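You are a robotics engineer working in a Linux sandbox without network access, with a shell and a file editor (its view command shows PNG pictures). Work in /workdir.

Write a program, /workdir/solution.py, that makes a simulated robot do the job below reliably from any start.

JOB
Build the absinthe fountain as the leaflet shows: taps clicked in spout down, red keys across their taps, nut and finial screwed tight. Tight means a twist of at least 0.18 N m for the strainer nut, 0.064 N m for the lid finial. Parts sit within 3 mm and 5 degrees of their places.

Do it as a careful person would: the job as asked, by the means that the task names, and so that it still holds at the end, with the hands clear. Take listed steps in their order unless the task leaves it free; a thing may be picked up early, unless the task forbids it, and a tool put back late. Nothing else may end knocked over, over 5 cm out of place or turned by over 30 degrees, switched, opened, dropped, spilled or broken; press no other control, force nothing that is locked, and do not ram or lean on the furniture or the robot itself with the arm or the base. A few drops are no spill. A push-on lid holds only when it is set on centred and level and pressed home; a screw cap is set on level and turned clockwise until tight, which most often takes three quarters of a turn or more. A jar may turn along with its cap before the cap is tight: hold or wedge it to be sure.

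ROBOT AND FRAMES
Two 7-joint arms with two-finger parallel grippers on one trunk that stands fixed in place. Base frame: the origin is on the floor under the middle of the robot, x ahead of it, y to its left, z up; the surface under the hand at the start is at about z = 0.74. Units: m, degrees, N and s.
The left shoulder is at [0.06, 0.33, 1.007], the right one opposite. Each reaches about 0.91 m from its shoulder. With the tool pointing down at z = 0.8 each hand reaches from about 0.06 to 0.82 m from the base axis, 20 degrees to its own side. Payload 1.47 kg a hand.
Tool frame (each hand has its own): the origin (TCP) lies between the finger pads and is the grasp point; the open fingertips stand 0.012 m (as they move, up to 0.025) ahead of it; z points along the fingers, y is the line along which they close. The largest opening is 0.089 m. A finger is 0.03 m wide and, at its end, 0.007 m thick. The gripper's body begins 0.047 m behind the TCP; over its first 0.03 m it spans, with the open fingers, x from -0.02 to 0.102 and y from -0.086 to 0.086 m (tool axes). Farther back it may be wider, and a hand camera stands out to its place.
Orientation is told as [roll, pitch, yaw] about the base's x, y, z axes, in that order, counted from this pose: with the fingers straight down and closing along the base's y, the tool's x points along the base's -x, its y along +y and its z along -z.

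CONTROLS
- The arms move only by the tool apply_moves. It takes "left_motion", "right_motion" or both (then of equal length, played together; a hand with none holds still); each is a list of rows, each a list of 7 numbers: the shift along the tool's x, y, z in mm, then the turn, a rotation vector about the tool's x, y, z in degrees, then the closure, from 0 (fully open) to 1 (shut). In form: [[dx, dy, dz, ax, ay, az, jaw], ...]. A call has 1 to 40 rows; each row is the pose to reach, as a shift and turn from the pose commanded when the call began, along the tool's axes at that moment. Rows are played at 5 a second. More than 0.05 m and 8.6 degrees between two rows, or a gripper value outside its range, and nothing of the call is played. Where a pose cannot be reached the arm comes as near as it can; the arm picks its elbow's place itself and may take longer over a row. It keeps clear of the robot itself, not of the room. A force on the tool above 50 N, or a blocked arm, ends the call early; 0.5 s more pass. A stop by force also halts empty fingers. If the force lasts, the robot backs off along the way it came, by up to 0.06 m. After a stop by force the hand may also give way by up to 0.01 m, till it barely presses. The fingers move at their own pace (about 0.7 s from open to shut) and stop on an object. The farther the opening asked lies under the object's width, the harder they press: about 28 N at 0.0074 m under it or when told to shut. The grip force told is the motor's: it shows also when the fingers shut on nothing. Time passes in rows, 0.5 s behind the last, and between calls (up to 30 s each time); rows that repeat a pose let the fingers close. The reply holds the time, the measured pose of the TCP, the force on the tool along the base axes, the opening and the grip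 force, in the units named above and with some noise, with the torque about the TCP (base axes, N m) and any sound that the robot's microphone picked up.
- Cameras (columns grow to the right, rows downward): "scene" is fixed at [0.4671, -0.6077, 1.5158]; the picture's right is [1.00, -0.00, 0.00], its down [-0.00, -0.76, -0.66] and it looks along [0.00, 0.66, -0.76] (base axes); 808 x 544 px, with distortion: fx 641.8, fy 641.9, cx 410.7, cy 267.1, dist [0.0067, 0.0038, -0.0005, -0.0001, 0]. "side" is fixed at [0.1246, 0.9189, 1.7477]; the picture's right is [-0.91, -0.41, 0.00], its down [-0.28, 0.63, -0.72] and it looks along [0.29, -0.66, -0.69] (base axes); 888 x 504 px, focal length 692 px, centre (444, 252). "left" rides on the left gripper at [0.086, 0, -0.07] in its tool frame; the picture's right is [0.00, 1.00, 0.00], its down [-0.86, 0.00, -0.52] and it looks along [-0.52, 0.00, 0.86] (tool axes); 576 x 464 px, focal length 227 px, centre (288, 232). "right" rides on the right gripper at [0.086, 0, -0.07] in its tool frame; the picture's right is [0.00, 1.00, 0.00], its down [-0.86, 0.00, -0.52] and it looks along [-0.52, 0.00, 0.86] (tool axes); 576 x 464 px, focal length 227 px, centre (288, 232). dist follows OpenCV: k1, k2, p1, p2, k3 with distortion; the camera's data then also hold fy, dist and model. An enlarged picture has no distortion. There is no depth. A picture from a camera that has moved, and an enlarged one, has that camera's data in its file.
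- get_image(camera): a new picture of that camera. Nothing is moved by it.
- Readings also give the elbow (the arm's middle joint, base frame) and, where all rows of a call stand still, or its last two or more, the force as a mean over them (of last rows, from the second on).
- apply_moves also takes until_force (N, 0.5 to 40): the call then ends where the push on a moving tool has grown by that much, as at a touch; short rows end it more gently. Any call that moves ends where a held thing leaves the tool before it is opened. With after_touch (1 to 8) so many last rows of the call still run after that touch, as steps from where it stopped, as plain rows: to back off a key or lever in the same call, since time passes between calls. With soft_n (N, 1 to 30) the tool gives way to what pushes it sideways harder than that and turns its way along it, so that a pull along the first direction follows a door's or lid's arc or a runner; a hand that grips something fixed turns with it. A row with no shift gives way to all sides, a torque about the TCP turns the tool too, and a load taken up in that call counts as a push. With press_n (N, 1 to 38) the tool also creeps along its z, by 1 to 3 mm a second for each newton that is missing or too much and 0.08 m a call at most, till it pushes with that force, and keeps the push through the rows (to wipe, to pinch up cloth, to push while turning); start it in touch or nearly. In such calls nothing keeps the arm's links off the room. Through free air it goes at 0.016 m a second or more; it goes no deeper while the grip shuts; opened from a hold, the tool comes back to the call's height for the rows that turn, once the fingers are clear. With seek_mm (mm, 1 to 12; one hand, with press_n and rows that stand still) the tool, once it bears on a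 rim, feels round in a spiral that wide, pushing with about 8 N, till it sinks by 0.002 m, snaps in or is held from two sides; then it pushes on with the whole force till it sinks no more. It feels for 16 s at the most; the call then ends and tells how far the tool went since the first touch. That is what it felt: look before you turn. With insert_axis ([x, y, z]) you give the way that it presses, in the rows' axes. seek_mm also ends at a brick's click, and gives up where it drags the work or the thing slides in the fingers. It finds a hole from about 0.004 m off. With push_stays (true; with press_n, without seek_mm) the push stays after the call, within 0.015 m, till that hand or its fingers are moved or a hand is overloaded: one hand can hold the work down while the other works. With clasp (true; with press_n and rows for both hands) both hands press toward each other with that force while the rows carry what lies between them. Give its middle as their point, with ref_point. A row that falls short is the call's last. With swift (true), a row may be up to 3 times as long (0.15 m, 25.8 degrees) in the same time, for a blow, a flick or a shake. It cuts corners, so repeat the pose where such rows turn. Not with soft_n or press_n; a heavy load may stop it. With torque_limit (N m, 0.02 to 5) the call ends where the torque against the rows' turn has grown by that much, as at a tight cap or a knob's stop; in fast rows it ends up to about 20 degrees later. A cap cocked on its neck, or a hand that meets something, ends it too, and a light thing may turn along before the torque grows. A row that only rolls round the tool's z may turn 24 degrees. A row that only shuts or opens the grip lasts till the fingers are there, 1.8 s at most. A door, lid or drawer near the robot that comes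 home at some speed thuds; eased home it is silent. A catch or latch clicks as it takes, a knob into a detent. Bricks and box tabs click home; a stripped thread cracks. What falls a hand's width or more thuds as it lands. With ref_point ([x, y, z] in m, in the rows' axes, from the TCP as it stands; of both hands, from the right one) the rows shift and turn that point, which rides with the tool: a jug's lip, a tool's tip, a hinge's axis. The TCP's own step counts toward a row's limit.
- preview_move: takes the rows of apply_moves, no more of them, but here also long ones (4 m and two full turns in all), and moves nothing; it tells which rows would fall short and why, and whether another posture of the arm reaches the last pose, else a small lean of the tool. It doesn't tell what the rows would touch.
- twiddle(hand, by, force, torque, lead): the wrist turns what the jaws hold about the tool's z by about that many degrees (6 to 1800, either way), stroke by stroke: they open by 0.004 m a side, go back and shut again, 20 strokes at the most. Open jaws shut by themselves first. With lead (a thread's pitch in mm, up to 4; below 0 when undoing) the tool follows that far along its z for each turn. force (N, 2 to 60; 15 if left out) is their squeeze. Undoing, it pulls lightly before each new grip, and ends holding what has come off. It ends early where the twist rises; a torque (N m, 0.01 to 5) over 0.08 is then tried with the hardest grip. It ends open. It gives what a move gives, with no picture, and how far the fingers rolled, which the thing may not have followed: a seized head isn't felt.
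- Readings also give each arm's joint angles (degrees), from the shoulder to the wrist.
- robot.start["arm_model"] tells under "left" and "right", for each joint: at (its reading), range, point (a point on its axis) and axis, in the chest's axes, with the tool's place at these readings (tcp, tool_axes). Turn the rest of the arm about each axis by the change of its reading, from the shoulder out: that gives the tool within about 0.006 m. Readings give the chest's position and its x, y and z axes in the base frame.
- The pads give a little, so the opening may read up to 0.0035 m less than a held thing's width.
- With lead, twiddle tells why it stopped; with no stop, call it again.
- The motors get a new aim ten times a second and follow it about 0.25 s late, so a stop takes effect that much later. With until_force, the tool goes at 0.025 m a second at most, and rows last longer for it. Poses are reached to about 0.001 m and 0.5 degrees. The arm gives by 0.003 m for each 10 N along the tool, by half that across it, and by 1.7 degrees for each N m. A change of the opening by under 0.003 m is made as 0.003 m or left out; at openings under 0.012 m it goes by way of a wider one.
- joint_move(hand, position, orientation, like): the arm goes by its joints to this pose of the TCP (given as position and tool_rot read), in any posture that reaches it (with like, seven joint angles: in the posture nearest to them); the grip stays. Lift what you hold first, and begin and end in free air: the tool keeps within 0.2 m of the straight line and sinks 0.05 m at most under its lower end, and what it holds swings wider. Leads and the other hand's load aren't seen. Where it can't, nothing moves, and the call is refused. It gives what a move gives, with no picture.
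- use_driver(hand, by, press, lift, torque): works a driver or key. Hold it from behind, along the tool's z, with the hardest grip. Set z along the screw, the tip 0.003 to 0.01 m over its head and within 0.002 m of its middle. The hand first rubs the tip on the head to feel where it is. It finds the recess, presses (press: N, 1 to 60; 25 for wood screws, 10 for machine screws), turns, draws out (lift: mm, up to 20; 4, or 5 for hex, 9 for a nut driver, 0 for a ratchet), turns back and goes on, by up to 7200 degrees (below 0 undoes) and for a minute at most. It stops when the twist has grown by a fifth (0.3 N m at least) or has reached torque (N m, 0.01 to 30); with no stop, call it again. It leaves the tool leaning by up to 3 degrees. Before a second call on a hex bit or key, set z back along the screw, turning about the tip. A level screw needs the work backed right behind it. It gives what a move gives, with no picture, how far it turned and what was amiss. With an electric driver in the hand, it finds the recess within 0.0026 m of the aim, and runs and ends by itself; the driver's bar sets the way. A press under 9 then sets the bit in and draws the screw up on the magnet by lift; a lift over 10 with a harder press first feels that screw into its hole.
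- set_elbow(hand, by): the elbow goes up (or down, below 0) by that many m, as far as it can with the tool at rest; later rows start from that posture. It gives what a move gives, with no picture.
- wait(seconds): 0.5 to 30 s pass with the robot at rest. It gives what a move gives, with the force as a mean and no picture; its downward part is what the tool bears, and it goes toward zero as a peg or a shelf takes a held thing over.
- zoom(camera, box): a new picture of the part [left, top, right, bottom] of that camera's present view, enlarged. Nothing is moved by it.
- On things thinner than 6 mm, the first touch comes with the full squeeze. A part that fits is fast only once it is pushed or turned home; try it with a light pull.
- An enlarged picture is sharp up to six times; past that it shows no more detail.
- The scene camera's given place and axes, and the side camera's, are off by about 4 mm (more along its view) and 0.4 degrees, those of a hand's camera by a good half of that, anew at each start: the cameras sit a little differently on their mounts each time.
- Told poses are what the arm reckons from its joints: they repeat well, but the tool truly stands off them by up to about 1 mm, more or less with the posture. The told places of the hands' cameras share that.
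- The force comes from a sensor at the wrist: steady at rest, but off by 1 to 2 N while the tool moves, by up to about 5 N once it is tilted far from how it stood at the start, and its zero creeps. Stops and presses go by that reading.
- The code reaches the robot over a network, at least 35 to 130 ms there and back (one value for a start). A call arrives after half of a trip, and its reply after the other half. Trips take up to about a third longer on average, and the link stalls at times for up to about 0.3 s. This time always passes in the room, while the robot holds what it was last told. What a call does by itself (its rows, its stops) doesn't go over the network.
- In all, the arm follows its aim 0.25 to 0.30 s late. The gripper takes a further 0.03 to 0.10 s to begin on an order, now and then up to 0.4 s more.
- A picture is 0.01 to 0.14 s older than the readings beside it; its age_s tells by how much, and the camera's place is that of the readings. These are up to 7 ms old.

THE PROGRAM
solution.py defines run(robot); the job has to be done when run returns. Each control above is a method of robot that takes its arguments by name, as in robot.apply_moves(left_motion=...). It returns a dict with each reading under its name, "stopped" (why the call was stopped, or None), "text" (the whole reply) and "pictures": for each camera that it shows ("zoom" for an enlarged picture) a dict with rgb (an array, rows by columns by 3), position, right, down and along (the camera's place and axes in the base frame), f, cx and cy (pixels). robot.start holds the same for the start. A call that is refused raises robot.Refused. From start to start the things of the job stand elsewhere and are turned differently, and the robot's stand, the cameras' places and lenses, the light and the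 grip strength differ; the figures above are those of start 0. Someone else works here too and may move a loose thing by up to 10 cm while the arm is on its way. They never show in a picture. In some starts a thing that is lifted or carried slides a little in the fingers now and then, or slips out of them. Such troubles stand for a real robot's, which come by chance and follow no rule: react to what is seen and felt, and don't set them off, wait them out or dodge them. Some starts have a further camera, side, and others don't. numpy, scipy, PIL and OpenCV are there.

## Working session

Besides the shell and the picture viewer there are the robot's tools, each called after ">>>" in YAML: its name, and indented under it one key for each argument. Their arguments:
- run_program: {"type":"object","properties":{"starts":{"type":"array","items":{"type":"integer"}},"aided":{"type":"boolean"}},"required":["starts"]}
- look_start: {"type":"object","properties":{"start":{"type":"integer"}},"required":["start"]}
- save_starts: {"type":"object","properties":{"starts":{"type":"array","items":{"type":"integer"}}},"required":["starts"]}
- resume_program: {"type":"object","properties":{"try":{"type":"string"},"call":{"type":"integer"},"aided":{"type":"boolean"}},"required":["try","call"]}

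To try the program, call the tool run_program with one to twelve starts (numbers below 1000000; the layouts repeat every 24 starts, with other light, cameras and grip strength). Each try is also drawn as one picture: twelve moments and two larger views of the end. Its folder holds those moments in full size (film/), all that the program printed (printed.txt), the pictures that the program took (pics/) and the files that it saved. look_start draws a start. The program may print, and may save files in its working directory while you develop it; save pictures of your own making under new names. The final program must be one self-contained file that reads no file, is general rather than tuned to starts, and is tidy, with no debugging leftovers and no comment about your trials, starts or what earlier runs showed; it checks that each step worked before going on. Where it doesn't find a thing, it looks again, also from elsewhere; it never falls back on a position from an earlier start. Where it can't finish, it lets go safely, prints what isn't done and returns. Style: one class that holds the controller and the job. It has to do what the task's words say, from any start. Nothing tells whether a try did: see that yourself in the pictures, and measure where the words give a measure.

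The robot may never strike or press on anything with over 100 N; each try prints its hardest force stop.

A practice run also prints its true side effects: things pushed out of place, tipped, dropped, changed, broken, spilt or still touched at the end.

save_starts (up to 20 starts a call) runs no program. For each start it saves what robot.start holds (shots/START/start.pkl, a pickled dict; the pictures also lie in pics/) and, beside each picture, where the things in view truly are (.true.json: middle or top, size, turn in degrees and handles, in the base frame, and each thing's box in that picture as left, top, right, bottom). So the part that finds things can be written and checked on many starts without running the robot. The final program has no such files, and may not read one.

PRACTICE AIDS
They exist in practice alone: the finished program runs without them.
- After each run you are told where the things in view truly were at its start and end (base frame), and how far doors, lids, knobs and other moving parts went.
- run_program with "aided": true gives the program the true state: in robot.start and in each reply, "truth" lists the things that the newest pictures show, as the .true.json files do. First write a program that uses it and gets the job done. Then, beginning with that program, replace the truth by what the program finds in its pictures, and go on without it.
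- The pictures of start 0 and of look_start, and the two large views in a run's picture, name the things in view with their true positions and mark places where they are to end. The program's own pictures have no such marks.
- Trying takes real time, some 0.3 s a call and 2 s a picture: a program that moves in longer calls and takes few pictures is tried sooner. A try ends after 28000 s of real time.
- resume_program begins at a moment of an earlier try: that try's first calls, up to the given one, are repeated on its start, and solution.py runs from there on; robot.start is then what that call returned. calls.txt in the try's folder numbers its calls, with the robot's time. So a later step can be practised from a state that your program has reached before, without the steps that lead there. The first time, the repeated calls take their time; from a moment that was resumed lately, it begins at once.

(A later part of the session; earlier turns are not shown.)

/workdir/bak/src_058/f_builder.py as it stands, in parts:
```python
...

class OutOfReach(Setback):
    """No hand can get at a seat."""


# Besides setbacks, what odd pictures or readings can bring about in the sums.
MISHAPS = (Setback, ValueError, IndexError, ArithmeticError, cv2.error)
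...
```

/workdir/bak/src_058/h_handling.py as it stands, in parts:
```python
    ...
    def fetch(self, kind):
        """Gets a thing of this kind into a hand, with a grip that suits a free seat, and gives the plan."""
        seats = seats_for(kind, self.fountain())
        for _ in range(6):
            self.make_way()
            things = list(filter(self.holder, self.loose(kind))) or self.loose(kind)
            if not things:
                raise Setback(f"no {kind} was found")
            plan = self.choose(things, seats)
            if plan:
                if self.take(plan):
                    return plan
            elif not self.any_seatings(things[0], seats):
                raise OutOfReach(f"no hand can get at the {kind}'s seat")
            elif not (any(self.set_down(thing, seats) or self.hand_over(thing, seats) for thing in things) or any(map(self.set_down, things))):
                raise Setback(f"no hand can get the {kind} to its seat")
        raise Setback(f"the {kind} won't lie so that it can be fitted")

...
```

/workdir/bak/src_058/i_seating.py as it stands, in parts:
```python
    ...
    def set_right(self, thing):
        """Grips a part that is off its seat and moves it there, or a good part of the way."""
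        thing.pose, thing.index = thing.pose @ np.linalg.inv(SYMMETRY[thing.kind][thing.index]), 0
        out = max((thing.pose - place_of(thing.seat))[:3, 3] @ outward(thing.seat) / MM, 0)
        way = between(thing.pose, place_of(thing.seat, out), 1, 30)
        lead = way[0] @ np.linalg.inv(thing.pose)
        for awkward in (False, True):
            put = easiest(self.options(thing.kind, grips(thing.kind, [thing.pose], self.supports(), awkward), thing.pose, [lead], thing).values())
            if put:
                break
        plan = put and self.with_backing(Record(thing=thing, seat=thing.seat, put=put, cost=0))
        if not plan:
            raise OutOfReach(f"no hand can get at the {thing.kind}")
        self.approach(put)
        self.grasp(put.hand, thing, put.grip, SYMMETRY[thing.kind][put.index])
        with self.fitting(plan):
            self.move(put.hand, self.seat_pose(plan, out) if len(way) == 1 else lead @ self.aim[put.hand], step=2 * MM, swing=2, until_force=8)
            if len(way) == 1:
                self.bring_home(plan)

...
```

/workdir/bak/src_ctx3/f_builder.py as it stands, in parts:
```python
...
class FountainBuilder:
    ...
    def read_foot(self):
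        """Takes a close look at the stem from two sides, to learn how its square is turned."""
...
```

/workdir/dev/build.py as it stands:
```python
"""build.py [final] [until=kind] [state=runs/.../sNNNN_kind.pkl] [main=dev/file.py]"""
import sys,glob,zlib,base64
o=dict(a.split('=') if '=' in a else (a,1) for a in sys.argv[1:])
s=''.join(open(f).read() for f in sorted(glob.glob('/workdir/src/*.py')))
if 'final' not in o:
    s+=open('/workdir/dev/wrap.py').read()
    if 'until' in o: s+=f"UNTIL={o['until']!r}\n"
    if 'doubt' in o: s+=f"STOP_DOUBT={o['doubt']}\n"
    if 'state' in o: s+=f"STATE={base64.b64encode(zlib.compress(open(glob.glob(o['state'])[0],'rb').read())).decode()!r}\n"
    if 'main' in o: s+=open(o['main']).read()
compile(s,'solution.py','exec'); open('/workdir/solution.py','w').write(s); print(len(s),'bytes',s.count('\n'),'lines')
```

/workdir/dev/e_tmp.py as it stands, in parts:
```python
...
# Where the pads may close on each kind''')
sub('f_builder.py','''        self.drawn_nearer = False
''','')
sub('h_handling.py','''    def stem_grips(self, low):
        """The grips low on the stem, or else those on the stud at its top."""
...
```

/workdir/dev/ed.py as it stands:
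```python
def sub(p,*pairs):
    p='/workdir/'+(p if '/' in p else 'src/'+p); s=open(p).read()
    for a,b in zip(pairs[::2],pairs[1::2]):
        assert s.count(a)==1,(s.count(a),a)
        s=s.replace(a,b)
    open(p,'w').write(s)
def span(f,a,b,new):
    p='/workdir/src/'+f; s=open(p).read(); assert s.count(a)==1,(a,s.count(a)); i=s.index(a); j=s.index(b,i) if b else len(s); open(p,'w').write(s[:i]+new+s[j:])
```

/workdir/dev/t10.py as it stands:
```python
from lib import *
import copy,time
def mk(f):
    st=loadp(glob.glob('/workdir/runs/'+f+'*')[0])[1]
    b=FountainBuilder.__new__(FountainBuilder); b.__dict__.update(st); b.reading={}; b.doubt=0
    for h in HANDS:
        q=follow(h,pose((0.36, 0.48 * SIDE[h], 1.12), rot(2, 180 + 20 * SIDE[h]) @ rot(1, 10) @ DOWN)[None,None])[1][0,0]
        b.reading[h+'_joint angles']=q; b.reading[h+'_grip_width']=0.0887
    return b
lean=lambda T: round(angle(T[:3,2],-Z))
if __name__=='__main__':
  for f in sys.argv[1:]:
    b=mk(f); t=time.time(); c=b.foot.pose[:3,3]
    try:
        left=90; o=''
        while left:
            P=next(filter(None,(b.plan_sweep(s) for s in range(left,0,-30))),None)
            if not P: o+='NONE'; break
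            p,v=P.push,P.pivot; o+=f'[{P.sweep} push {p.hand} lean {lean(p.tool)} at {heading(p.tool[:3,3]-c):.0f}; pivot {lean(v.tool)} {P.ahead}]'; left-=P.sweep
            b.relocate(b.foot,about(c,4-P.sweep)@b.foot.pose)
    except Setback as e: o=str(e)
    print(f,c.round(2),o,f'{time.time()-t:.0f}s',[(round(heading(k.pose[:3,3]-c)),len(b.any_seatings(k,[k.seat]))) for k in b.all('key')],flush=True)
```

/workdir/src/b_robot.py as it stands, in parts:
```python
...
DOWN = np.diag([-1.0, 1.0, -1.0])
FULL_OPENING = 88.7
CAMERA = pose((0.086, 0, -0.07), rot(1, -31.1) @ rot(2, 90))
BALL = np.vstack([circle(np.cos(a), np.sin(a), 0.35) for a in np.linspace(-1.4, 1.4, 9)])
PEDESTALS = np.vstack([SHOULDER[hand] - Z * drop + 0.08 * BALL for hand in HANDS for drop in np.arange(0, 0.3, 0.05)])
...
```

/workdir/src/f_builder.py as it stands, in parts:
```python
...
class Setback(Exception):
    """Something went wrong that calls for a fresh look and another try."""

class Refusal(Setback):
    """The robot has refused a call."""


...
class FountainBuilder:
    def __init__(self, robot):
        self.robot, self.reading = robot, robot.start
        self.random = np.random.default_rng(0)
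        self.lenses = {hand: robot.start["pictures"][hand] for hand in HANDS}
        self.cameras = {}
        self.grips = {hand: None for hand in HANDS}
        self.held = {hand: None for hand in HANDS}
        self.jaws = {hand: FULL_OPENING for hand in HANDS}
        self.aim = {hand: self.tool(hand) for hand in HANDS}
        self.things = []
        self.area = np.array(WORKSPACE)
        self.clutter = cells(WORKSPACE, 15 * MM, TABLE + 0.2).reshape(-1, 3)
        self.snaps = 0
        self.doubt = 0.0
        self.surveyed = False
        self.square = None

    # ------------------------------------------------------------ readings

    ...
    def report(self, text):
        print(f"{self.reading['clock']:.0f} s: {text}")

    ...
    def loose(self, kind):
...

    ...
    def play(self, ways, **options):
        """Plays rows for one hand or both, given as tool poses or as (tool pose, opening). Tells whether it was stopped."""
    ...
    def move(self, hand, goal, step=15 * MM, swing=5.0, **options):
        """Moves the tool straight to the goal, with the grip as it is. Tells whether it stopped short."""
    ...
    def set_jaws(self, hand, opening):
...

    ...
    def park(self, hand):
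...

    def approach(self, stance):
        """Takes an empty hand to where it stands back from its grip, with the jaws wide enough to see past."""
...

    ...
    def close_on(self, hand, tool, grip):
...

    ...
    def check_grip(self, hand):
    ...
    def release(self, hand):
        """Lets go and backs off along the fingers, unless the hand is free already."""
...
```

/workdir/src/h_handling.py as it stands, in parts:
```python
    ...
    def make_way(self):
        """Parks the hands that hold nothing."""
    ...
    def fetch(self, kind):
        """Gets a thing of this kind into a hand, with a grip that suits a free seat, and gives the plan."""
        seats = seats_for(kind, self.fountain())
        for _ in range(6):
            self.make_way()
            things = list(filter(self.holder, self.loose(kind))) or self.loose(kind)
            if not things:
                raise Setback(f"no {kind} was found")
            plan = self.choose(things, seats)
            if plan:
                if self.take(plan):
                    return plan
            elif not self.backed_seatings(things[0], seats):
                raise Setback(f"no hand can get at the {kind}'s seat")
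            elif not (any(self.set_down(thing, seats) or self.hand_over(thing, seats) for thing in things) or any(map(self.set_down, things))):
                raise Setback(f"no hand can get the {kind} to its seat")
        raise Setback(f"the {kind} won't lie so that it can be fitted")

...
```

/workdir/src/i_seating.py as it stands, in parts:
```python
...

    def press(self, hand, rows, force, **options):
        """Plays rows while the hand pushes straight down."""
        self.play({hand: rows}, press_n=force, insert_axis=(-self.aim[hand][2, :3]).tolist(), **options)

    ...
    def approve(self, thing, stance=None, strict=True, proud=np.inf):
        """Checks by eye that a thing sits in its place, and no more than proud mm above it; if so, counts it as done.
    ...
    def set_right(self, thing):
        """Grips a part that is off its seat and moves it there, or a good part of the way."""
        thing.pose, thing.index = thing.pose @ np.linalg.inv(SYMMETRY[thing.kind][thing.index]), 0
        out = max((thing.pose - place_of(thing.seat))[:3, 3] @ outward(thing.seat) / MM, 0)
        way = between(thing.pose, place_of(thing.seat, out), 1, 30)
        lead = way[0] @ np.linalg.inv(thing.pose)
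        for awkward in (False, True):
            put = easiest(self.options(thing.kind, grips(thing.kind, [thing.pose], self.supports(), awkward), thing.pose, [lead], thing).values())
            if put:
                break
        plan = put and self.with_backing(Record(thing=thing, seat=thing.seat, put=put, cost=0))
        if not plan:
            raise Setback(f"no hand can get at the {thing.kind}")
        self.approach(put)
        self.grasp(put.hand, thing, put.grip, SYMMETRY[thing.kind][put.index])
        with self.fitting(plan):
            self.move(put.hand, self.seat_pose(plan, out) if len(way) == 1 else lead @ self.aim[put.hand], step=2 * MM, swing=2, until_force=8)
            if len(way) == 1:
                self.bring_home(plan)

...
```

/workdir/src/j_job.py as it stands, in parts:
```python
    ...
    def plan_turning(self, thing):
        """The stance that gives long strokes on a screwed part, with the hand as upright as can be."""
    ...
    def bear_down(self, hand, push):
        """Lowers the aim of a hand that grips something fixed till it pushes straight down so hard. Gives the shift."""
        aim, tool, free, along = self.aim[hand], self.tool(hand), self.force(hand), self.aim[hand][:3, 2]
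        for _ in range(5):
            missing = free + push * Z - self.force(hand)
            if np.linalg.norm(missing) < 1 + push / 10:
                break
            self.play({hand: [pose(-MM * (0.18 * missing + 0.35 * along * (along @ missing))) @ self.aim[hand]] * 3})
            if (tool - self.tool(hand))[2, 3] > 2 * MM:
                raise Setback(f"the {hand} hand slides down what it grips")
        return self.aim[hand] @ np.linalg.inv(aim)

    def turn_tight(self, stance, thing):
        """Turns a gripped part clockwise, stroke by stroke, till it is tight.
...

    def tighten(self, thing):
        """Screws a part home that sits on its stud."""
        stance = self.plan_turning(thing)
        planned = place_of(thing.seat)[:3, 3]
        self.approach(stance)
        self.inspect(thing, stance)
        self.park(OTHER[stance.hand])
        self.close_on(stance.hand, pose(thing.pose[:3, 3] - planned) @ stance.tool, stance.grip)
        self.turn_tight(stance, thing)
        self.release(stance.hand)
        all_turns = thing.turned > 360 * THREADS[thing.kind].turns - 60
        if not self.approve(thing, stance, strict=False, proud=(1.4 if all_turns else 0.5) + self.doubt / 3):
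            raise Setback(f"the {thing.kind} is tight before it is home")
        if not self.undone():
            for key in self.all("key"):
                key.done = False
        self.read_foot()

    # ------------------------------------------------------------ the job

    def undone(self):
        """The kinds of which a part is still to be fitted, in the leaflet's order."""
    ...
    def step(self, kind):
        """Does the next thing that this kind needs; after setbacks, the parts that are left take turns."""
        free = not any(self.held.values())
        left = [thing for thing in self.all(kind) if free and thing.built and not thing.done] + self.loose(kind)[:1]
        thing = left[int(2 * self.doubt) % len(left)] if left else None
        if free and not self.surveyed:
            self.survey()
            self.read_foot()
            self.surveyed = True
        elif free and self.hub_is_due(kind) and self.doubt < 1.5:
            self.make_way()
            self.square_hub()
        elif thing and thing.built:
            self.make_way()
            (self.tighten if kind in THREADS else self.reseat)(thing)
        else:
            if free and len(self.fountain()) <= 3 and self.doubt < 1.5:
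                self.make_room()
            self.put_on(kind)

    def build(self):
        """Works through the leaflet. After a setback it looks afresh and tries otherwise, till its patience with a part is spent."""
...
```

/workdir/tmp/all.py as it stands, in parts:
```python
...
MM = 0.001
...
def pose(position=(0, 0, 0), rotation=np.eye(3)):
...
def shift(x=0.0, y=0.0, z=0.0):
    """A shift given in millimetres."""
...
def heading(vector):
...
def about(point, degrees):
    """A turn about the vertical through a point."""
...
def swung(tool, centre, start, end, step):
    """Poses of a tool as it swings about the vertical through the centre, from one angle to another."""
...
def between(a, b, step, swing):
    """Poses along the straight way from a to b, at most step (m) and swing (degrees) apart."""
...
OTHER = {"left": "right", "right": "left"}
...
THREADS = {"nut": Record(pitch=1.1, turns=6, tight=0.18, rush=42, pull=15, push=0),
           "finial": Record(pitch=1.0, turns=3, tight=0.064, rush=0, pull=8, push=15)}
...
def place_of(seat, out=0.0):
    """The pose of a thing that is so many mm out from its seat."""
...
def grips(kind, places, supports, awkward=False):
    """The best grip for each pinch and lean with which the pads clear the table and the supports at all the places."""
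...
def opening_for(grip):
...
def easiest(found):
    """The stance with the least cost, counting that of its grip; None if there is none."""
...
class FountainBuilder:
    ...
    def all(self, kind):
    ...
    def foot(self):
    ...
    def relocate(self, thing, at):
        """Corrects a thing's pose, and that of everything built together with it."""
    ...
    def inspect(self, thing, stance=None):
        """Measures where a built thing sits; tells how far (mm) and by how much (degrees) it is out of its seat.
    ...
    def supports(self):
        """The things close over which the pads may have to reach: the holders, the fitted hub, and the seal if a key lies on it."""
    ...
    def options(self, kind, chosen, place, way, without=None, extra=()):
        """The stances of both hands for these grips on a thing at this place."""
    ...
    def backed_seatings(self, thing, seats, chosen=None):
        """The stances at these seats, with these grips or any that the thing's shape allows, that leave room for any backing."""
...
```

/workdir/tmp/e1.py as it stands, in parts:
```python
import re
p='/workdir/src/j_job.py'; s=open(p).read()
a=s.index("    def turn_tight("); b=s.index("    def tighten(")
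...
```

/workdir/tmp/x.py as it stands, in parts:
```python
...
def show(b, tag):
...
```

View /workdir/runs/071_start18/film.png

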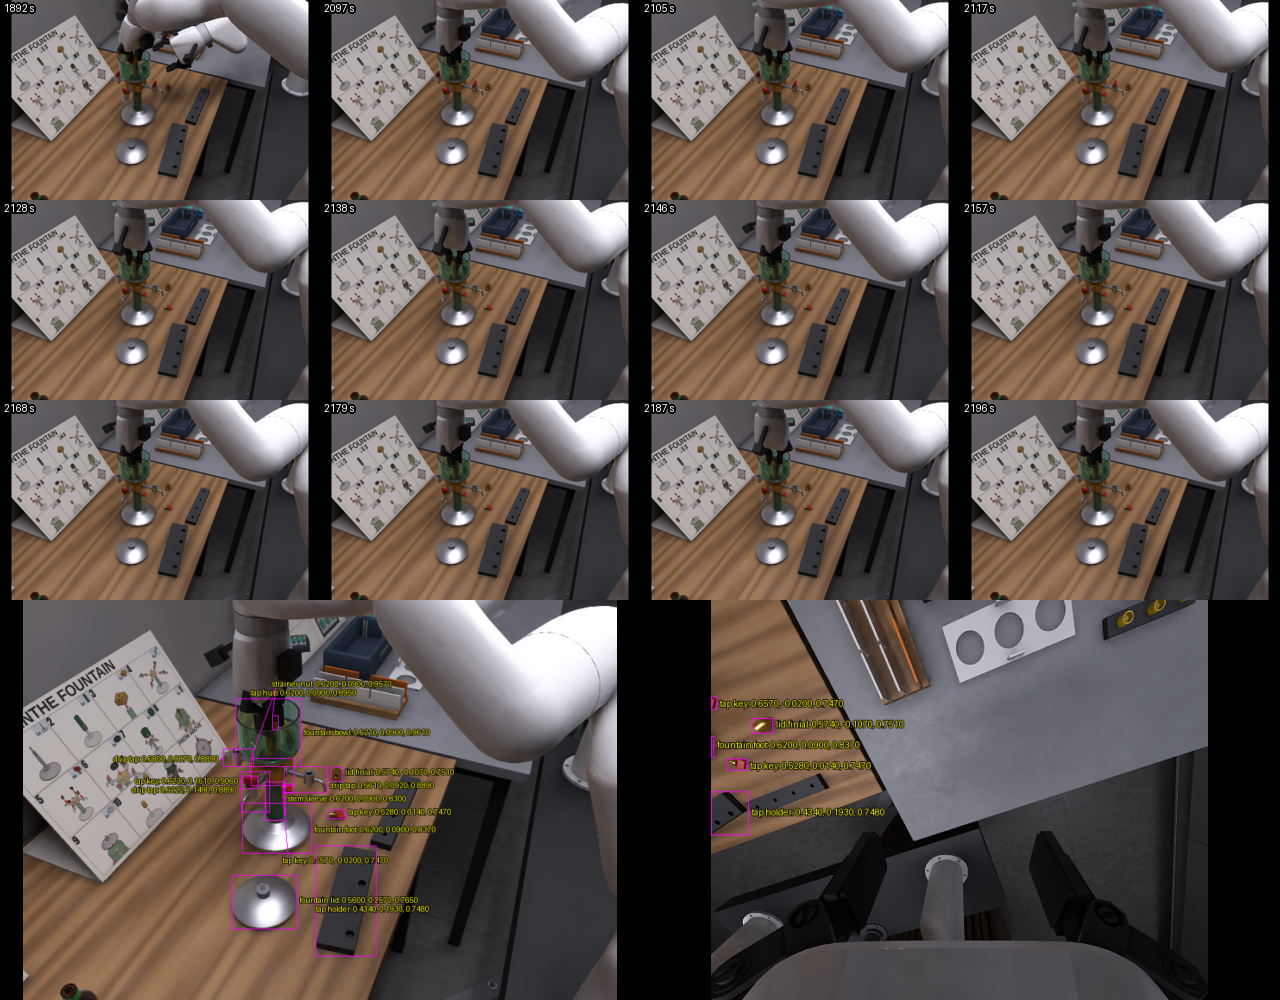

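```bash
cd /workdir/dev; cat > t19.py <<'EOF'
from t10 import *
for f in sys.argv[1:]:
    b=mk(f); c=b.foot.pose[:3,3].copy(); o=''
    key=max(b.all('key'),key=lambda k:k.pose[0,3]); a0=heading(key.pose[:3,3]-c)
    b.relocate(b.foot,about(c,-60-a0)@b.foot.pose)
    for a in range(-60,61,10):
        r=''
        for awk in (False,True):
            put=easiest(b.options('key',grips('key',[key.pose],b.supports(),awk),key.pose,[np.eye(4)],key).values())
            if put: r=f"{put.hand[0]}{'*'*awk}{put.cost:.0f}"; break
        o+=f" {a}:{r or '-'}{'+'*bool(b.backed_seatings(key,[key.seat]))}"
        b.relocate(b.foot,about(c,10)@b.foot.pose)
    print(f[:11],c[:2].round(2),f'far at {a0:.0f}',o,flush=True)
EOF
nproc; for f in ../runs/069_start*/s*_lid.pkl ../runs/061_start*/s*_lid.pkl ../runs/058*/s*_lid.pkl; do echo ${f:8}; done | xargs -P 4 -n 1 python3 t19.py
```

```text
2
069_start38 [ 0.67 -0.01] far at 1  -60:r*2 -50:r*2 -40:- -30:- -20:- -10:- 0:- 10:- 20:- 30:- 40:- 50:l*2 60:l*2
069_start21 [0.62 0.09] far at -1  -60:r*1 -50:r*2 -40:- -30:- -20:- -10:- 0:- 10:- 20:- 30:- 40:l*2 50:l*1 60:l1+
069_start20 [0.62 0.04] far at 0  -60:r*1 -50:r*2 -40:- -30:- -20:- -10:- 0:- 10:- 20:- 30:- 40:l*2 50:l*1 60:l2+
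069_start22 [0.62 0.09] far at -0  -60:r*1 -50:r*2 -40:- -30:- -20:- -10:- 0:- 10:- 20:- 30:- 40:l*2 50:l*1 60:l1+
069_start43 [0.69 0.04] far at 1  -60:r*2 -50:- -40:- -30:- -20:- -10:- 0:- 10:- 20:- 30:- 40:- 50:- 60:l*2
061_start16 [0.67 0.04] far at -1  -60:r*2 -50:r*3 -40:- -30:- -20:- -10:- 0:- 10:- 20:- 30:- 40:- 50:l*2 60:l*1
061_start15 [ 0.62 -0.01] far at 1  -60:r2+ -50:r*1 -40:r*2 -30:- -20:- -10:- 0:- 10:- 20:- 30:- 40:l*2 50:l*1 60:l2+
061_start17 [0.62 0.04] far at -2  -60:r*1 -50:r*1 -40:r*2 -30:- -20:- -10:- 0:- 10:- 20:- 30:- 40:l*2 50:l*1 60:l1+
061_start18 [0.62 0.09] far at -1  -60:r*1 -50:r*2 -40:- -30:- -20:- -10:- 0:- 10:- 20:- 30:- 40:l*2 50:l*1 60:l1+
058_start35 [0.69 0.08] far at -3  -60:r*2 -50:- -40:- -30:- -20:- -10:- 0:- 10:- 20:- 30:- 40:- 50:- 60:l*2
058_start26 [ 0.67 -0.06] far at -0  -60:r*1 -50:r*2 -40:- -30:- -20:- -10:- 0:- 10:- 20:- 30:- 40:- 50:l*3 60:l*2
058_start37 [ 0.62 -0.06] far at -1  -60:r1+ -50:r*1 -40:r*2 -30:- -20:- -10:- 0:- 10:- 20:- 30:- 40:- 50:l*2 60:l*1
058_start54 [ 0.69 -0.06] far at -1  -60:r*2 -50:- -40:- -30:- -20:- -10:- 0:- 10:- 20:- 30:- 40:- 50:- 60:l*2
058_start60 [0.67 0.04] far at -1  -60:r*2 -50:r*2 -40:- -30:- -20:- -10:- 0:- 10:- 20:- 30:- 40:- 50:l*2 60:l*1
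```

```bash
cd /workdir/dev; cp -r ../src ../bak/src_071; python3 - <<'EOF'
from ed import *
sub('f_builder.py','''class Refusal(Setback):''','''class OutOfReach(Setback):
    """No hand can get at a part or its seat."""


class Refusal(Setback):''')
sub('h_handling.py','''raise Setback(f"no hand can get at the {kind}'s seat")''','''raise OutOfReach(f"no hand can get at the {kind}'s seat")''')
sub('i_seating.py','''raise Setback(f"no hand can get at the {thing.kind}")''','''raise OutOfReach(f"no hand can get at the {thing.kind}")''')
span('j_job.py','''    def tighten(self, thing):''','''    # ------------------------------------------------------------ the job''','''    def grip_to_turn(self, thing):
        """Closes a hand on a screwed part, and gives its stance."""
        stance = self.plan_turning(thing)
        planned = place_of(thing.seat)[:3, 3]
        self.approach(stance)
        self.inspect(thing, stance)
        self.park(OTHER[stance.hand])
        self.close_on(stance.hand, pose(thing.pose[:3, 3] - planned) @ stance.tool, stance.grip)
        return stance

    def distrust_keys(self):
        """The keys sit loosely in their taps, so they are looked at again whenever the fountain has been shaken."""
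        for key in self.all("key"):
            key.done = False

    def tighten(self, thing):
        """Screws a part home that sits on its stud."""
        stance = self.grip_to_turn(thing)
        self.turn_tight(stance, thing)
        self.release(stance.hand)
        all_turns = thing.turned > 360 * THREADS[thing.kind].turns - 60
        if not self.approve(thing, stance, strict=False, proud=(1.4 if all_turns else 0.5) + self.doubt / 3):
            raise Setback(f"the {thing.kind} is tight before it is home")
        self.distrust_keys()
        self.read_foot()

    def swivel(self):
        """Raises the fountain a little by its tight nut and gives it a quarter turn, which brings the far tap to the side."""
        self.make_way()
        nut = self.all("nut")[0]
        stance = self.grip_to_turn(nut)
        hand, swing, centre = stance.hand, stance.arc, nut.pose[:3, 3]
        tool, lift, at = self.aim[hand], pose(Z * 7 * MM), 0.0
        strokes = int(np.ceil(90 / (swing.first - swing.last)))
        self.distrust_keys()
        for _ in range(strokes):
            self.set_jaws(hand, opening_for(stance.grip))
            self.play({hand: swung(tool, centre, at, swing.first, 8)})
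            self.set_jaws(hand, 0)
            self.check_grip(hand)
            self.move(hand, lift @ self.aim[hand], step=MM)
            self.play({hand: swung(lift @ tool, centre, swing.first, swing.first - 90 / strokes, 3)}, torque_limit=0.3)
            at = heading(self.aim[hand][:3, :3] @ tool[0, :3])
            self.move(hand, about(centre, at) @ tool, step=0.5 * MM)
            self.relocate(self.foot, about(centre, at - swing.first) @ self.foot.pose)
        self.release(hand)
        self.read_foot()
        self.report("the fountain has been turned")

''')
sub('j_job.py','''        left = [thing for thing in self.all(kind) if free and thing.built and not thing.done] + self.loose(kind)[:1]
''','''        left = [thing for thing in self.all(kind) if free and thing.built and not thing.done]
        left = sorted(left, key=lambda thing: thing.pose[0, 3]) + self.loose(kind)[:1]
''','''        if free and not self.surveyed:
''','''        if free and self.key_out_of_reach:
            self.key_out_of_reach = False
            self.swivel()
        elif free and not self.surveyed:
''','''                self.surveyed = False

    def stand_clear''','''                self.surveyed = False
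                self.key_out_of_reach = isinstance(setback, OutOfReach) and setbacks[part] > 1 and self.undone()[:2] == ["key", "lid"]

    def stand_clear''')
sub('f_builder.py','''        self.square = None
''','''        self.square = None
        self.key_out_of_reach = False
''')
EOF
cat ed.py; grep -n "def swung" -A6 ../src/*.py; cat > x_swivel.py <<'EOF'
def main(b):
    b.key_out_of_reach = False
    show(b, "start")
    for k in range(3):
        b.swivel(); show(b, "swivelled")
    b.build(); b.stand_clear(); show(b, "end")
EOF
cd ..; (sed '/^def main/,$d' dev/x_watch.py; cat dev/x_swivel.py) > tmp/x.py; python3 dev/build.py state=runs/069_start21/s1289_lid.pkl until=lid main=tmp/x.py
```

```text
def sub(p,*pairs):
    p='/workdir/'+(p if '/' in p else 'src/'+p); s=open(p).read()
    for a,b in zip(pairs[::2],pairs[1::2]):
        assert s.count(a)==1,(s.count(a),a)
        s=s.replace(a,b)
    open(p,'w').write(s)
def span(f,a,b,new):
    p='/workdir/src/'+f; s=open(p).read(); assert s.count(a)==1,(a,s.count(a)); i=s.index(a); j=s.index(b,i) if b else len(s); open(p,'w').write(s[:i]+new+s[j:])
../src/a_geometry.py:82:def swung(tool, centre, start, end, step):
../src/a_geometry.py-83-    """Poses of a tool as it swings about the vertical through the centre, from one angle to another."""
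../src/a_geometry.py-84-    return list(about(centre, np.linspace(start, end, int(abs(end - start) / step) + 2)[1:]) @ tool)
../src/a_geometry.py-85-
../src/a_geometry.py-86-
../src/a_geometry.py-87-def between(a, b, step, swing):
../src/a_geometry.py-88-    """Poses along the straight way from a to b, at most step (m) and swing (degrees) apart."""
201025 bytes 2515 lines
```

>>> resume_program:
  try: "069_start21"
  call: 1289
  aided: true

```text
start 21: the program ran to its end; ended at 2925 s after 238 calls; force stops 0; side effects: none; picture: runs/072_start21/film.png
truly, at the start (base frame, m): stem sleeve middle [0.735, 0.212, 0.79], turned -110.0 degrees; tap hub middle [0.56, -0.1, 0.755], turned 99.0 degrees; tap key middle [0.521, -0.158, 0.756], turned 7.0 degrees; tap key middle [0.377, -0.024, 0.756], turned -5.0 degrees; tap key middle [0.485, -0.082, 0.756], turned -7.0 degrees; tap key middle [0.55, -0.227, 0.756], turned 159.0 degrees; bowl seal middle [0.49, -0.02, 0.744], turned -34.0 degrees; fountain bowl middle [0.72, 0.332, 0.782], turned 56.0 degrees; fountain lid middle [0.559, 0.25, 0.765], turned 82.0 degrees; drip tap middle [0.435, 0.294, 0.761], turned -93.0 degrees; drip tap middle [0.432, 0.242, 0.761], turned -93.0 degrees; drip tap middle [0.429, 0.191, 0.761], turned -93.0 degrees; drip tap middle [0.426, 0.139, 0.761], turned -93.0 degrees; strainer nut middle [0.687, -0.053, 0.752], turned 107.0 degrees; lid finial middle [0.766, 0.073, 0.751], turned 36.0 degrees; carrying post middle [0.42, 0.535, 0.825], turned 90.0 degrees
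truly, at the end (base frame, m): stem sleeve middle [0.632, 0.081, 0.83], turned -39.0 degrees; tap hub middle [0.631, 0.08, 0.895], turned 5.0 degrees; tap key middle [0.638, 0.009, 0.906], turned 5.0 degrees; tap key middle [0.56, 0.074, 0.906], turned -82.0 degrees; tap key middle [0.625, 0.151, 0.906], turned -173.0 degrees; tap key middle [0.702, 0.087, 0.906], turned -82.0 degrees; bowl seal middle [0.632, 0.081, 0.914], turned -151.0 degrees; fountain bowl middle [0.632, 0.081, 0.961], turned 136.0 degrees; fountain lid middle [0.559, 0.25, 0.765], turned 82.0 degrees; drip tap middle [0.572, 0.074, 0.889], turned -85.0 degrees; drip tap middle [0.637, 0.021, 0.889], turned 5.0 degrees; drip tap middle [0.69, 0.086, 0.889], turned 95.0 degrees; drip tap middle [0.626, 0.139, 0.889], turned -175.0 degrees; strainer nut middle [0.632, 0.08, 0.957], turned -14.0 degrees; lid finial middle [0.66, -0.155, 0.751], turned 53.0 degrees; fountain foot middle [0.632, 0.08, 0.837], turned 7.0 degrees
2506 s: the fountain has been turned
2607 s: the fountain has been turned
2717 s: the fountain has been turned
2765 s: the key is off its seat: 0.5 mm, 5.8 degrees
2810 s: the key sits: 0.8 mm, 2.0 degrees
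2834 s: the key sits: 0.5 mm, 2.0 degrees
2857 s: the key is off its seat: 1.9 mm, 5.4 degrees
2901 s: the key sits: 0.4 mm, 0.6 degrees
2923 s: the key sits: 0.5 mm, 3.0 degrees
calls 1511 real 3537 cpu 194
```

```bash
cd /workdir; grep -E "^X|^== " runs/072_start21/log.txt | cut -c1-150 | head -40; n=$(grep -n -m1 "has been turned" runs/072_start21/log.txt | cut -d: -f1); head -$n runs/072_start21/log.txt | grep " apply " | tail -12 | cut -c1-200
```

```text
X #1289 start hub -91.0 [0.621, 0.092] keys [2, 5, 5, 2] | foot -90 sleeve -136 bowl 40 nut -111
== turning left lean 0 arc 60..-60 cost 4.2
== #1328 2506s the fountain has been turned
X #1328 swivelled hub -177.0 [0.627, 0.088] keys [5, 5, 3, 2] | foot -176 sleeve 139 bowl -46 nut 163
== turning left lean 0 arc 60..-60 cost 4.3
== #1366 2607s the fountain has been turned
X #1366 swivelled hub 95.0 [0.628, 0.082] keys [5, 3, 2, 5] | foot 96 sleeve 50 bowl -134 nut 75
== turning left lean 0 arc 80..-40 cost 4.4
== #1404 2717s the fountain has been turned
X #1404 swivelled hub 6.0 [0.631, 0.08] keys [2, 1, 5, 5] | foot 7 sleeve -39 bowl 136 nut -14
== step key at call 1404 clock 2716.8 real 3352 cpu 176
== #1416 2765s the key is off its seat: 0.5 mm, 5.8 degrees
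X #1416 approve hub 6.0 [0.631, 0.08] keys [2, 1, 5, 5] | foot 7 sleeve -39 bowl 136 nut -14
X #1430 pre-feed hub 5.0 [0.631, 0.08] keys [3, 2, 2, 5] | foot 7 sleeve -39 bowl 136 nut -15
X #1431 feed hub 5.0 [0.631, 0.08] keys [3, 2, 2, 5] | foot 7 sleeve -39 bowl 136 nut -15
X #1433 set_right hub 5.0 [0.631, 0.08] keys [3, 2, 2, 5] | foot 7 sleeve -39 bowl 136 nut -15
== #1441 2810s the key sits: 0.8 mm, 2.0 degrees
X #1441 approve hub 5.0 [0.631, 0.08] keys [3, 2, 2, 5] | foot 7 sleeve -39 bowl 136 nut -15
== step key at call 1441 clock 2810.5 real 3426 cpu 185
== #1455 2834s the key sits: 0.5 mm, 2.0 degrees
X #1455 approve hub 5.0 [0.631, 0.08] keys [3, 2, 2, 5] | foot 7 sleeve -39 bowl 136 nut -15
== step key at call 1455 clock 2833.9 real 3449 cpu 187
== #1469 2857s the key is off its seat: 1.9 mm, 5.4 degrees
X #1469 approve hub 5.0 [0.631, 0.08] keys [3, 2, 2, 5] | foot 7 sleeve -39 bowl 136 nut -15
X #1484 pre-feed hub 5.0 [0.631, 0.08] keys [3, 2, 3, 0] | foot 7 sleeve -39 bowl 136 nut -15
X #1485 feed hub 5.0 [0.631, 0.08] keys [3, 2, 3, 0] | foot 7 sleeve -39 bowl 136 nut -14
X #1487 set_right hub 5.0 [0.631, 0.08] keys [3, 2, 3, 0] | foot 7 sleeve -39 bowl 136 nut -14
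== #1497 2901s the key sits: 0.4 mm, 0.6 degrees
X #1497 approve hub 5.0 [0.631, 0.08] keys [3, 2, 3, 0] | foot 7 sleeve -39 bowl 136 nut -14
== step key at call 1497 clock 2901.2 real 3516 cpu 192
== #1511 2923s the key sits: 0.5 mm, 3.0 degrees
X #1511 approve hub 5.0 [0.631, 0.08] keys [3, 2, 3, 0] | foot 7 sleeve -39 bowl 136 nut -14
== step lid at call 1511 clock 2923.4 real 3537 cpu 194
#1308 2468.4 apply [(10,[0.0,0.0,47.0,0.0,-0.0,-0.0,0.5])] {'until_force': 6} l p=[621.5,92.1,1003.3] r=[0.1,-0.1,118.8] F=[-1.2,0.4,0.5] M=[-0.07,-0.2,0.03] w=40.3  
#1309 2469.8 apply [(4,[-0.0,0.0,8.0,0.0,-0.0,0.0,0.5])] {'until_force': 6} l p=[621.6,92.2,994.7] r=[0.1,-0.1,118.8] F=[-1.2,0.8,0.2] M=[-0.13,-0.19,0.03] w=40.3  
#1310 2471.2 apply [(2,[0.0,0.0,0.0,0.0,-0.0,0.0,1.0])]  l p=[621.2,91.9,994.7] r=[0.1,-0.1,118.8] F=[-2.8,0.3,0.5] M=[-0.12,-0.15,0.02] w=25.5  
#1311 2472.4 apply [(2,[0.0,0.0,0.0,0.0,-0.0,0.0,0.5])]  l p=[621.2,91.9,994.7] r=[0.1,-0.1,118.8] F=[-1.4,0.6,0.4] M=[-0.1,-0.23,0.03] w=40.3  
#1312 2474.7 apply [(8,[0.0,-0.0,0.0,-0.0,-0.0,-60.0,0.5])]  l p=[621.7,92.0,995.1] r=[0.0,0.0,178.7] F=[-1.5,1.0,0.9] M=[-0.16,-0.25,0.02] w=40.3  
#1313 2476.2 apply [(2,[0.0,0.0,0.0,-0.0,0.0,-0.0,1.0])]  l p=[621.5,92.5,995.1] r=[0.0,-0.1,178.7] F=[-1.7,2.6,0.6] M=[-0.12,-0.22,0.06] w=25.9  
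#1314 2478.2 apply [(7,[0.0,0.0,-7.0,-0.0,0.0,-0.0,1.0])]  l p=[621.5,92.5,995.1] r=[0.0,-0.1,178.7] F=[1.6,2.3,-9.4] M=[-0.14,-0.44,0.03] w=25.9  
#1315 2485.0 apply [(31,[-0.2,0.7,-6.9,0.1,0.1,90.0,1.0])] {'torque_limit': 0.3} l p=[621.3,90.8,998.1] r=[0.2,0.0,88.8] F=[1.3,0.0,-20.9] M=[-0.25,-0.39,0.02] w=25.9  
#1316 2488.4 apply [(14,[0.0,0.0,7.0,0.0,0.0,-0.0,1.0])]  l p=[622.1,90.3,997.9] r=[0.0,-0.1,88.9] F=[2.1,0.0,-12.0] M=[-0.15,-0.17,0.01] w=25.5  
#1317 2490.6 apply [(2,[0.0,0.0,0.0,0.0,0.0,-0.0,0.5])]  l p=[623.5,89.5,998.1] r=[0.0,0.0,88.9] F=[-1.4,0.8,0.4] M=[-0.13,-0.22,0.03] w=39.5  
#1318 2492.8 apply [(8,[0.0,0.0,-60.0,0.0,0.0,-0.0,0.5])]  l p=[621.0,91.2,1062.2] r=[0.0,0.0,88.8] F=[-0.9,1.0,0.2] M=[-0.15,-0.16,0.03] w=39.5  
#1322 2499.5 apply [(2,[0.0,0.0,0.0,-0.0,0.0,0.0,0.0])]  l p=[520.7,111.0,993.9] r=[-28.0,-22.6,27.7] F=[-0.8,0.6,0.3] M=[-0.07,-0.11,0.03] w=88.9  
```

```bash
cd /workdir/dev; python3 - <<'EOF'
from ed import *
sub('j_job.py','''"""Raises the fountain a little by its tight nut and gives it a quarter turn, which brings the far tap to the side."""''',
'''"""Takes some of the fountain's weight by its tight nut and gives it a quarter turn, which brings the far tap to the side."""''',
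'''        hand, swing, centre = stance.hand, stance.arc, nut.pose[:3, 3]
        tool, lift, at = self.aim[hand], pose(Z * 7 * MM), 0.0
''','''        hand, swing, centre, tool, at = stance.hand, stance.arc, nut.pose[:3, 3], self.aim[stance.hand], 0.0
''','''            self.move(hand, lift @ self.aim[hand], step=MM)
            self.play({hand: swung(lift @ tool, centre, swing.first, swing.first - 90 / strokes, 3)}, torque_limit=0.3)
            at = heading(self.aim[hand][:3, :3] @ tool[0, :3])
            self.move(hand, about(centre, at) @ tool, step=0.5 * MM)
''','''            up = self.bear_down(hand, -11)
            self.play({hand: [up @ row for row in swung(tool, centre, swing.first, swing.first - 90 / strokes, 3)]}, torque_limit=0.3)
            at = heading(self.aim[hand][:3, :3] @ tool[0, :3])
            self.play({hand: between(self.aim[hand], about(centre, at) @ tool, MM, 5)})
''','''"""Lowers the aim of a hand that grips something fixed till it pushes straight down so hard. Gives the shift."""''',
'''"""Shifts the aim of a hand that grips something fixed till it pushes straight down so hard (below 0, pulls). Gives the shift."""''',
'''< 1 + push / 10''','''< 1 + abs(push) / 10''')
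EOF
cat > x_swivel.py <<'EOF'
def main(b):
    b.key_out_of_reach = False
    show(b, "start")
    for k in range(4):
        b.swivel(); show(b, "swivelled")
EOF
cd ..; (sed '/^def main/,$d' dev/x_watch.py; cat dev/x_swivel.py) > tmp/x.py; python3 dev/build.py state=runs/069_start21/s1289_lid.pkl until=lid main=tmp/x.py
```

```text
200999 bytes 2513 lines
```

>>> resume_program:
  try: "069_start21"
  call: 1289
  aided: true

```text
start 21: the program ran to its end; ended at 2856 s after 173 calls; force stops 0; side effects: none; picture: runs/073_start21/film.png
truly, at the start (base frame, m): stem sleeve middle [0.735, 0.212, 0.79], turned -110.0 degrees; tap hub middle [0.56, -0.1, 0.755], turned 99.0 degrees; tap key middle [0.521, -0.158, 0.756], turned 7.0 degrees; tap key middle [0.377, -0.024, 0.756], turned -5.0 degrees; tap key middle [0.485, -0.082, 0.756], turned -7.0 degrees; tap key middle [0.55, -0.227, 0.756], turned 159.0 degrees; bowl seal middle [0.49, -0.02, 0.744], turned -34.0 degrees; fountain bowl middle [0.72, 0.332, 0.782], turned 56.0 degrees; fountain lid middle [0.559, 0.25, 0.765], turned 82.0 degrees; drip tap middle [0.435, 0.294, 0.761], turned -93.0 degrees; drip tap middle [0.432, 0.242, 0.761], turned -93.0 degrees; drip tap middle [0.429, 0.191, 0.761], turned -93.0 degrees; drip tap middle [0.426, 0.139, 0.761], turned -93.0 degrees; strainer nut middle [0.687, -0.053, 0.752], turned 107.0 degrees; lid finial middle [0.766, 0.073, 0.751], turned 36.0 degrees; carrying post middle [0.42, 0.535, 0.825], turned 90.0 degrees
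truly, at the end (base frame, m): stem sleeve middle [0.622, 0.091, 0.83], turned 148.0 degrees; tap hub middle [0.622, 0.091, 0.895], turned -168.0 degrees; tap key middle [0.607, 0.161, 0.906], turned -157.0 degrees; tap key middle [0.692, 0.107, 0.906], turned 106.0 degrees; tap key middle [0.637, 0.022, 0.906], turned 21.0 degrees; tap key middle [0.552, 0.077, 0.906], turned 104.0 degrees; bowl seal middle [0.622, 0.091, 0.914], turned 36.0 degrees; fountain bowl middle [0.622, 0.091, 0.961], turned -38.0 degrees; fountain lid middle [0.559, 0.25, 0.765], turned 82.0 degrees; drip tap middle [0.68, 0.104, 0.889], turned 102.0 degrees; drip tap middle [0.61, 0.149, 0.889], turned -168.0 degrees; drip tap middle [0.564, 0.079, 0.889], turned -78.0 degrees; drip tap middle [0.635, 0.033, 0.889], turned 12.0 degrees; strainer nut middle [0.622, 0.091, 0.957], turned 172.0 degrees; lid finial middle [0.66, -0.155, 0.751], turned 53.0 degrees; fountain foot middle [0.622, 0.091, 0.837], turned -166.0 degrees
2500 s: the fountain has been turned
2611 s: the fountain has been turned
2730 s: the fountain has been turned
2826 s: the fountain has been turned
calls 1457 real 658 cpu 190
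```

```bash
cd /workdir; grep -E "^X|^== " runs/073_start21/log.txt | cut -c1-150 | head -40; grep -B4 -A1 "torque_limit" runs/073_start21/log.txt | grep " apply " | cut -c1-230
```

```text
X #1289 start hub -91.0 [0.621, 0.092] keys [2, 5, 5, 2] | foot -90 sleeve -136 bowl 40 nut -111
== turning left lean 0 arc 60..-60 cost 4.2
== #1329 2500s the fountain has been turned
X #1329 swivelled hub -95.0 [0.621, 0.092] keys [9, 4, 11, 2] | foot -94 sleeve -139 bowl 38 nut -95
== turning left lean 0 arc 30..-90 cost 4.2
== #1369 2611s the fountain has been turned
X #1369 swivelled hub -164.0 [0.624, 0.092] keys [4, 11, 2, 8] | foot -162 sleeve 152 bowl -33 nut 176
== turning left lean 0 arc 70..-50 cost 4.2
== #1418 2730s the fountain has been turned
X #1418 swivelled hub -165.0 [0.624, 0.093] keys [4, 11, 2, 8] | foot -164 sleeve 151 bowl -34 nut 175
== turning left lean 0 arc 60..-60 cost 4.2
== #1457 2826s the fountain has been turned
X #1457 swivelled hub -168.0 [0.622, 0.091] keys [4, 11, 2, 9] | foot -166 sleeve 148 bowl -38 nut 172
#1311 2474.3 apply [(2,[0.0,0.0,0.0,0.0,-0.0,0.0,0.5])]  l p=[621.0,92.5,994.3] r=[0.0,-0.1,118.6] F=[-1.4,0.7,0.4] M=[-0.11,-0.23,0.04] w=40.3  
#1312 2476.5 apply [(8,[0.0,0.0,0.0,-0.0,-0.0,-60.0,0.5])]  l p=[621.1,92.7,994.5] r=[-0.1,-0.2,178.9] F=[-1.6,0.9,0.3] M=[-0.14,-0.26,0.03] w=40.3  
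#1313 2477.8 apply [(2,[-0.0,0.0,0.0,-0.0,0.0,-0.0,1.0])]  l p=[620.9,92.5,994.7] r=[-0.1,-0.2,178.9] F=[-2.0,1.0,0.6] M=[-0.2,-0.28,0.07] w=25.9  
#1314 2478.9 apply [(3,[-0.0,0.0,-5.8,-0.0,0.0,-0.0,1.0])]  l p=[620.9,92.5,994.7] r=[-0.1,-0.2,178.9] F=[-1.0,0.6,-11.3] M=[-0.23,-0.34,0.06] w=25.9  
#1315 2479.9 apply [(31,[-0.0,-0.0,0.0,-0.0,-0.0,90.0,1.0])] {'torque_limit': 0.3} l p=[620.4,92.2,992.3] r=[-0.1,-0.2,177.1] F=[-3.1,1.5,-1.4] M=[-0.19,-0.18,-0.06] w=25.9 stopped in row 3 (left hand): the torque grew by the amou
#1316 2481.1 apply [(3,[0.4,-0.5,-2.0,-0.1,0.2,-0.0,1.0])]  l p=[620.3,92.3,992.4] r=[-0.1,-0.1,177.5] F=[-0.7,-1.6,-3.9] M=[-0.12,-0.03,-0.03] w=25.9  
#1353 2577.5 apply [(2,[0.0,0.0,0.0,0.0,0.0,-0.0,1.0])]  l p=[620.7,92.1,994.5] r=[0.3,0.0,-49.9] F=[1.9,1.5,0.2] M=[-0.15,-0.17,0.03] w=25.9  
#1354 2578.7 apply [(3,[0.0,0.0,-5.8,0.0,0.0,-0.0,1.0])]  l p=[620.6,92.1,994.6] r=[0.3,0.0,-49.9] F=[3.9,0.4,-6.8] M=[-0.22,-0.34,0.06] w=25.9  
#1355 2579.9 apply [(3,[-0.4,0.1,-2.1,0.0,0.0,-0.0,1.0])]  l p=[620.7,92.0,994.6] r=[0.2,0.1,-49.9] F=[2.4,0.8,-8.7] M=[-0.22,-0.36,0.06] w=25.9  
#1356 2581.1 apply [(3,[-0.2,-0.0,-1.1,0.0,0.0,-0.0,1.0])]  l p=[620.7,92.0,994.6] r=[0.2,0.2,-49.9] F=[2.9,0.6,-11.0] M=[-0.23,-0.42,0.06] w=25.9  
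#1357 2589.9 apply [(31,[0.0,0.0,0.0,0.0,0.0,90.0,1.0])] {'torque_limit': 0.3} l p=[621.7,92.3,995.1] r=[-0.1,0.2,-139.8] F=[1.9,1.5,-17.1] M=[-0.21,-0.43,0.07] w=25.9  
#1358 2592.5 apply [(10,[-0.1,-0.5,9.1,0.0,0.0,-0.0,1.0])]  l p=[622.3,92.6,994.8] r=[-0.1,0.1,-139.9] F=[2.6,2.0,-0.5] M=[-0.06,0.0,0.01] w=25.9  
#1401 2705.5 apply [(2,[0.0,0.0,0.0,-0.0,0.0,-0.0,1.0])]  l p=[623.1,93.1,995.3] r=[0.2,0.0,130.8] F=[-1.9,0.8,0.4] M=[-0.17,-0.17,0.07] w=25.9  
#1402 2706.7 apply [(3,[0.0,0.0,-5.8,-0.0,0.0,-0.0,1.0])]  l p=[623.1,93.1,995.3] r=[0.2,-0.1,130.8] F=[-0.6,0.1,-13.4] M=[-0.17,-0.33,0.05] w=25.9  
#1403 2707.9 apply [(3,[0.2,-0.1,1.5,-0.0,0.0,-0.0,1.0])]  l p=[623.2,93.1,995.3] r=[0.2,-0.1,130.8] F=[-1.6,0.3,-13.1] M=[-0.17,-0.26,0.04] w=25.9  
#1404 2709.1 apply [(3,[0.1,0.0,1.3,-0.0,0.0,-0.0,1.0])]  l p=[623.2,93.1,995.3] r=[0.2,-0.1,130.8] F=[-2.7,0.6,-9.7] M=[-0.04,-0.2,0.03] w=25.9  
#1405 2711.7 apply [(31,[0.0,0.0,0.0,-0.0,-0.0,90.0,1.0])] {'torque_limit': 0.3} l p=[624.5,92.6,995.9] r=[0.0,-0.2,117.7] F=[-2.7,2.6,0.1] M=[-0.14,-0.16,-0.25] w=25.5 stopped in row 6 (left hand): the torque grew by the amount a
#1406 2712.7 apply [(2,[-0.8,1.0,0.1,0.0,0.2,0.0,1.0])]  l p=[624.4,92.6,995.9] r=[0.0,-0.2,118.0] F=[1.3,0.5,0.2] M=[-0.14,-0.18,-0.13] w=25.5  
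#1440 2802.1 apply [(8,[0.0,0.0,0.0,0.0,-0.0,-60.0,0.5])]  l p=[622.9,93.3,994.5] r=[0.0,-0.1,-60.2] F=[-1.3,0.3,0.3] M=[-0.05,-0.22,0.04] w=39.5  
#1441 2803.5 apply [(2,[-0.0,0.0,0.0,-0.0,0.0,-0.0,1.0])]  l p=[623.6,93.8,995.7] r=[0.1,-0.2,-60.1] F=[1.1,1.3,0.2] M=[-0.09,-0.29,0.04] w=25.5  
#1442 2804.7 apply [(3,[-0.0,0.0,-5.8,-0.0,0.0,-0.0,1.0])]  l p=[623.5,93.8,995.8] r=[0.1,-0.2,-60.1] F=[4.0,0.5,-6.2] M=[-0.17,-0.44,0.04] w=25.5  
#1443 2805.9 apply [(3,[-0.4,0.4,-2.4,-0.0,0.0,-0.0,1.0])]  l p=[623.6,93.8,995.8] r=[0.0,0.1,-60.1] F=[2.7,0.9,-9.8] M=[-0.11,-0.45,0.04] w=25.5  
#1444 2807.1 apply [(31,[-0.0,0.0,0.0,0.0,-0.0,90.0,1.0])] {'torque_limit': 0.3} l p=[622.0,92.2,995.9] r=[-0.3,0.4,-65.9] F=[-2.8,1.8,0.6] M=[-0.13,-0.26,-0.25] w=25.5 stopped in row 4 (left hand): the torque grew by the amount a
#1445 2808.1 apply [(2,[0.4,1.0,0.6,-0.3,-0.4,-0.0,1.0])]  l p=[621.9,92.3,995.9] r=[-0.2,0.1,-65.5] F=[-1.6,-1.1,0.4] M=[-0.1,-0.06,-0.1] w=25.5  
```

```bash
cd /workdir/dev; python3 - <<'EOF'
from ed import *
sub('j_job.py','''            up = self.bear_down(hand, -11)
            self.play({hand: [up @ row for row in swung(tool, centre, swing.first, swing.first - 90 / strokes, 3)]}, torque_limit=0.3)
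''','''            self.press(hand, [self.aim[hand]] * 10 + swung(tool, centre, swing.first, swing.first - 90 / strokes, 5), -PAYLOAD)
''','''"""Shifts the aim of a hand that grips something fixed till it pushes straight down so hard (below 0, pulls). Gives the shift."""''',
'''"""Lowers the aim of a hand that grips something fixed till it pushes straight down so hard. Gives the shift."""''',
'''< 1 + abs(push) / 10''','''< 1 + push / 10''')
sub('i_seating.py','''        """Plays rows while the hand pushes straight down."""
        self.play({hand: rows}, press_n=force, insert_axis=(-self.aim[hand][2, :3]).tolist(), **options)''',
'''        """Plays rows while the hand pushes straight down or, with a force below 0, pulls straight up."""
        self.play({hand: rows}, press_n=abs(force), insert_axis=(-np.sign(force) * self.aim[hand][2, :3]).tolist())''','def press(self, hand, rows, force, **options):','def press(self, hand, rows, force):')
sub('b_robot.py','FULL_OPENING = 88.7\n','FULL_OPENING = 88.7\nPAYLOAD = 14\n')
EOF
cd ..; grep -n "self.press(" src/*; (sed '/^def main/,$d' dev/x_watch.py; cat dev/x_swivel.py) > tmp/x.py; python3 dev/build.py state=runs/069_start21/s1289_lid.pkl until=lid main=tmp/x.py
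```

```text
src/i_seating.py:126:        self.press(hand, [self.aim[hand]] * 5, 4)
src/i_seating.py:127:        self.press(hand, swung(self.aim[hand], centre, 0, -thing.turned, 7), 4)
src/j_job.py:170:            self.press(hand, [self.aim[hand]] * 10 + swung(tool, centre, swing.first, swing.first - 90 / strokes, 5), -PAYLOAD)
200984 bytes 2513 lines
```

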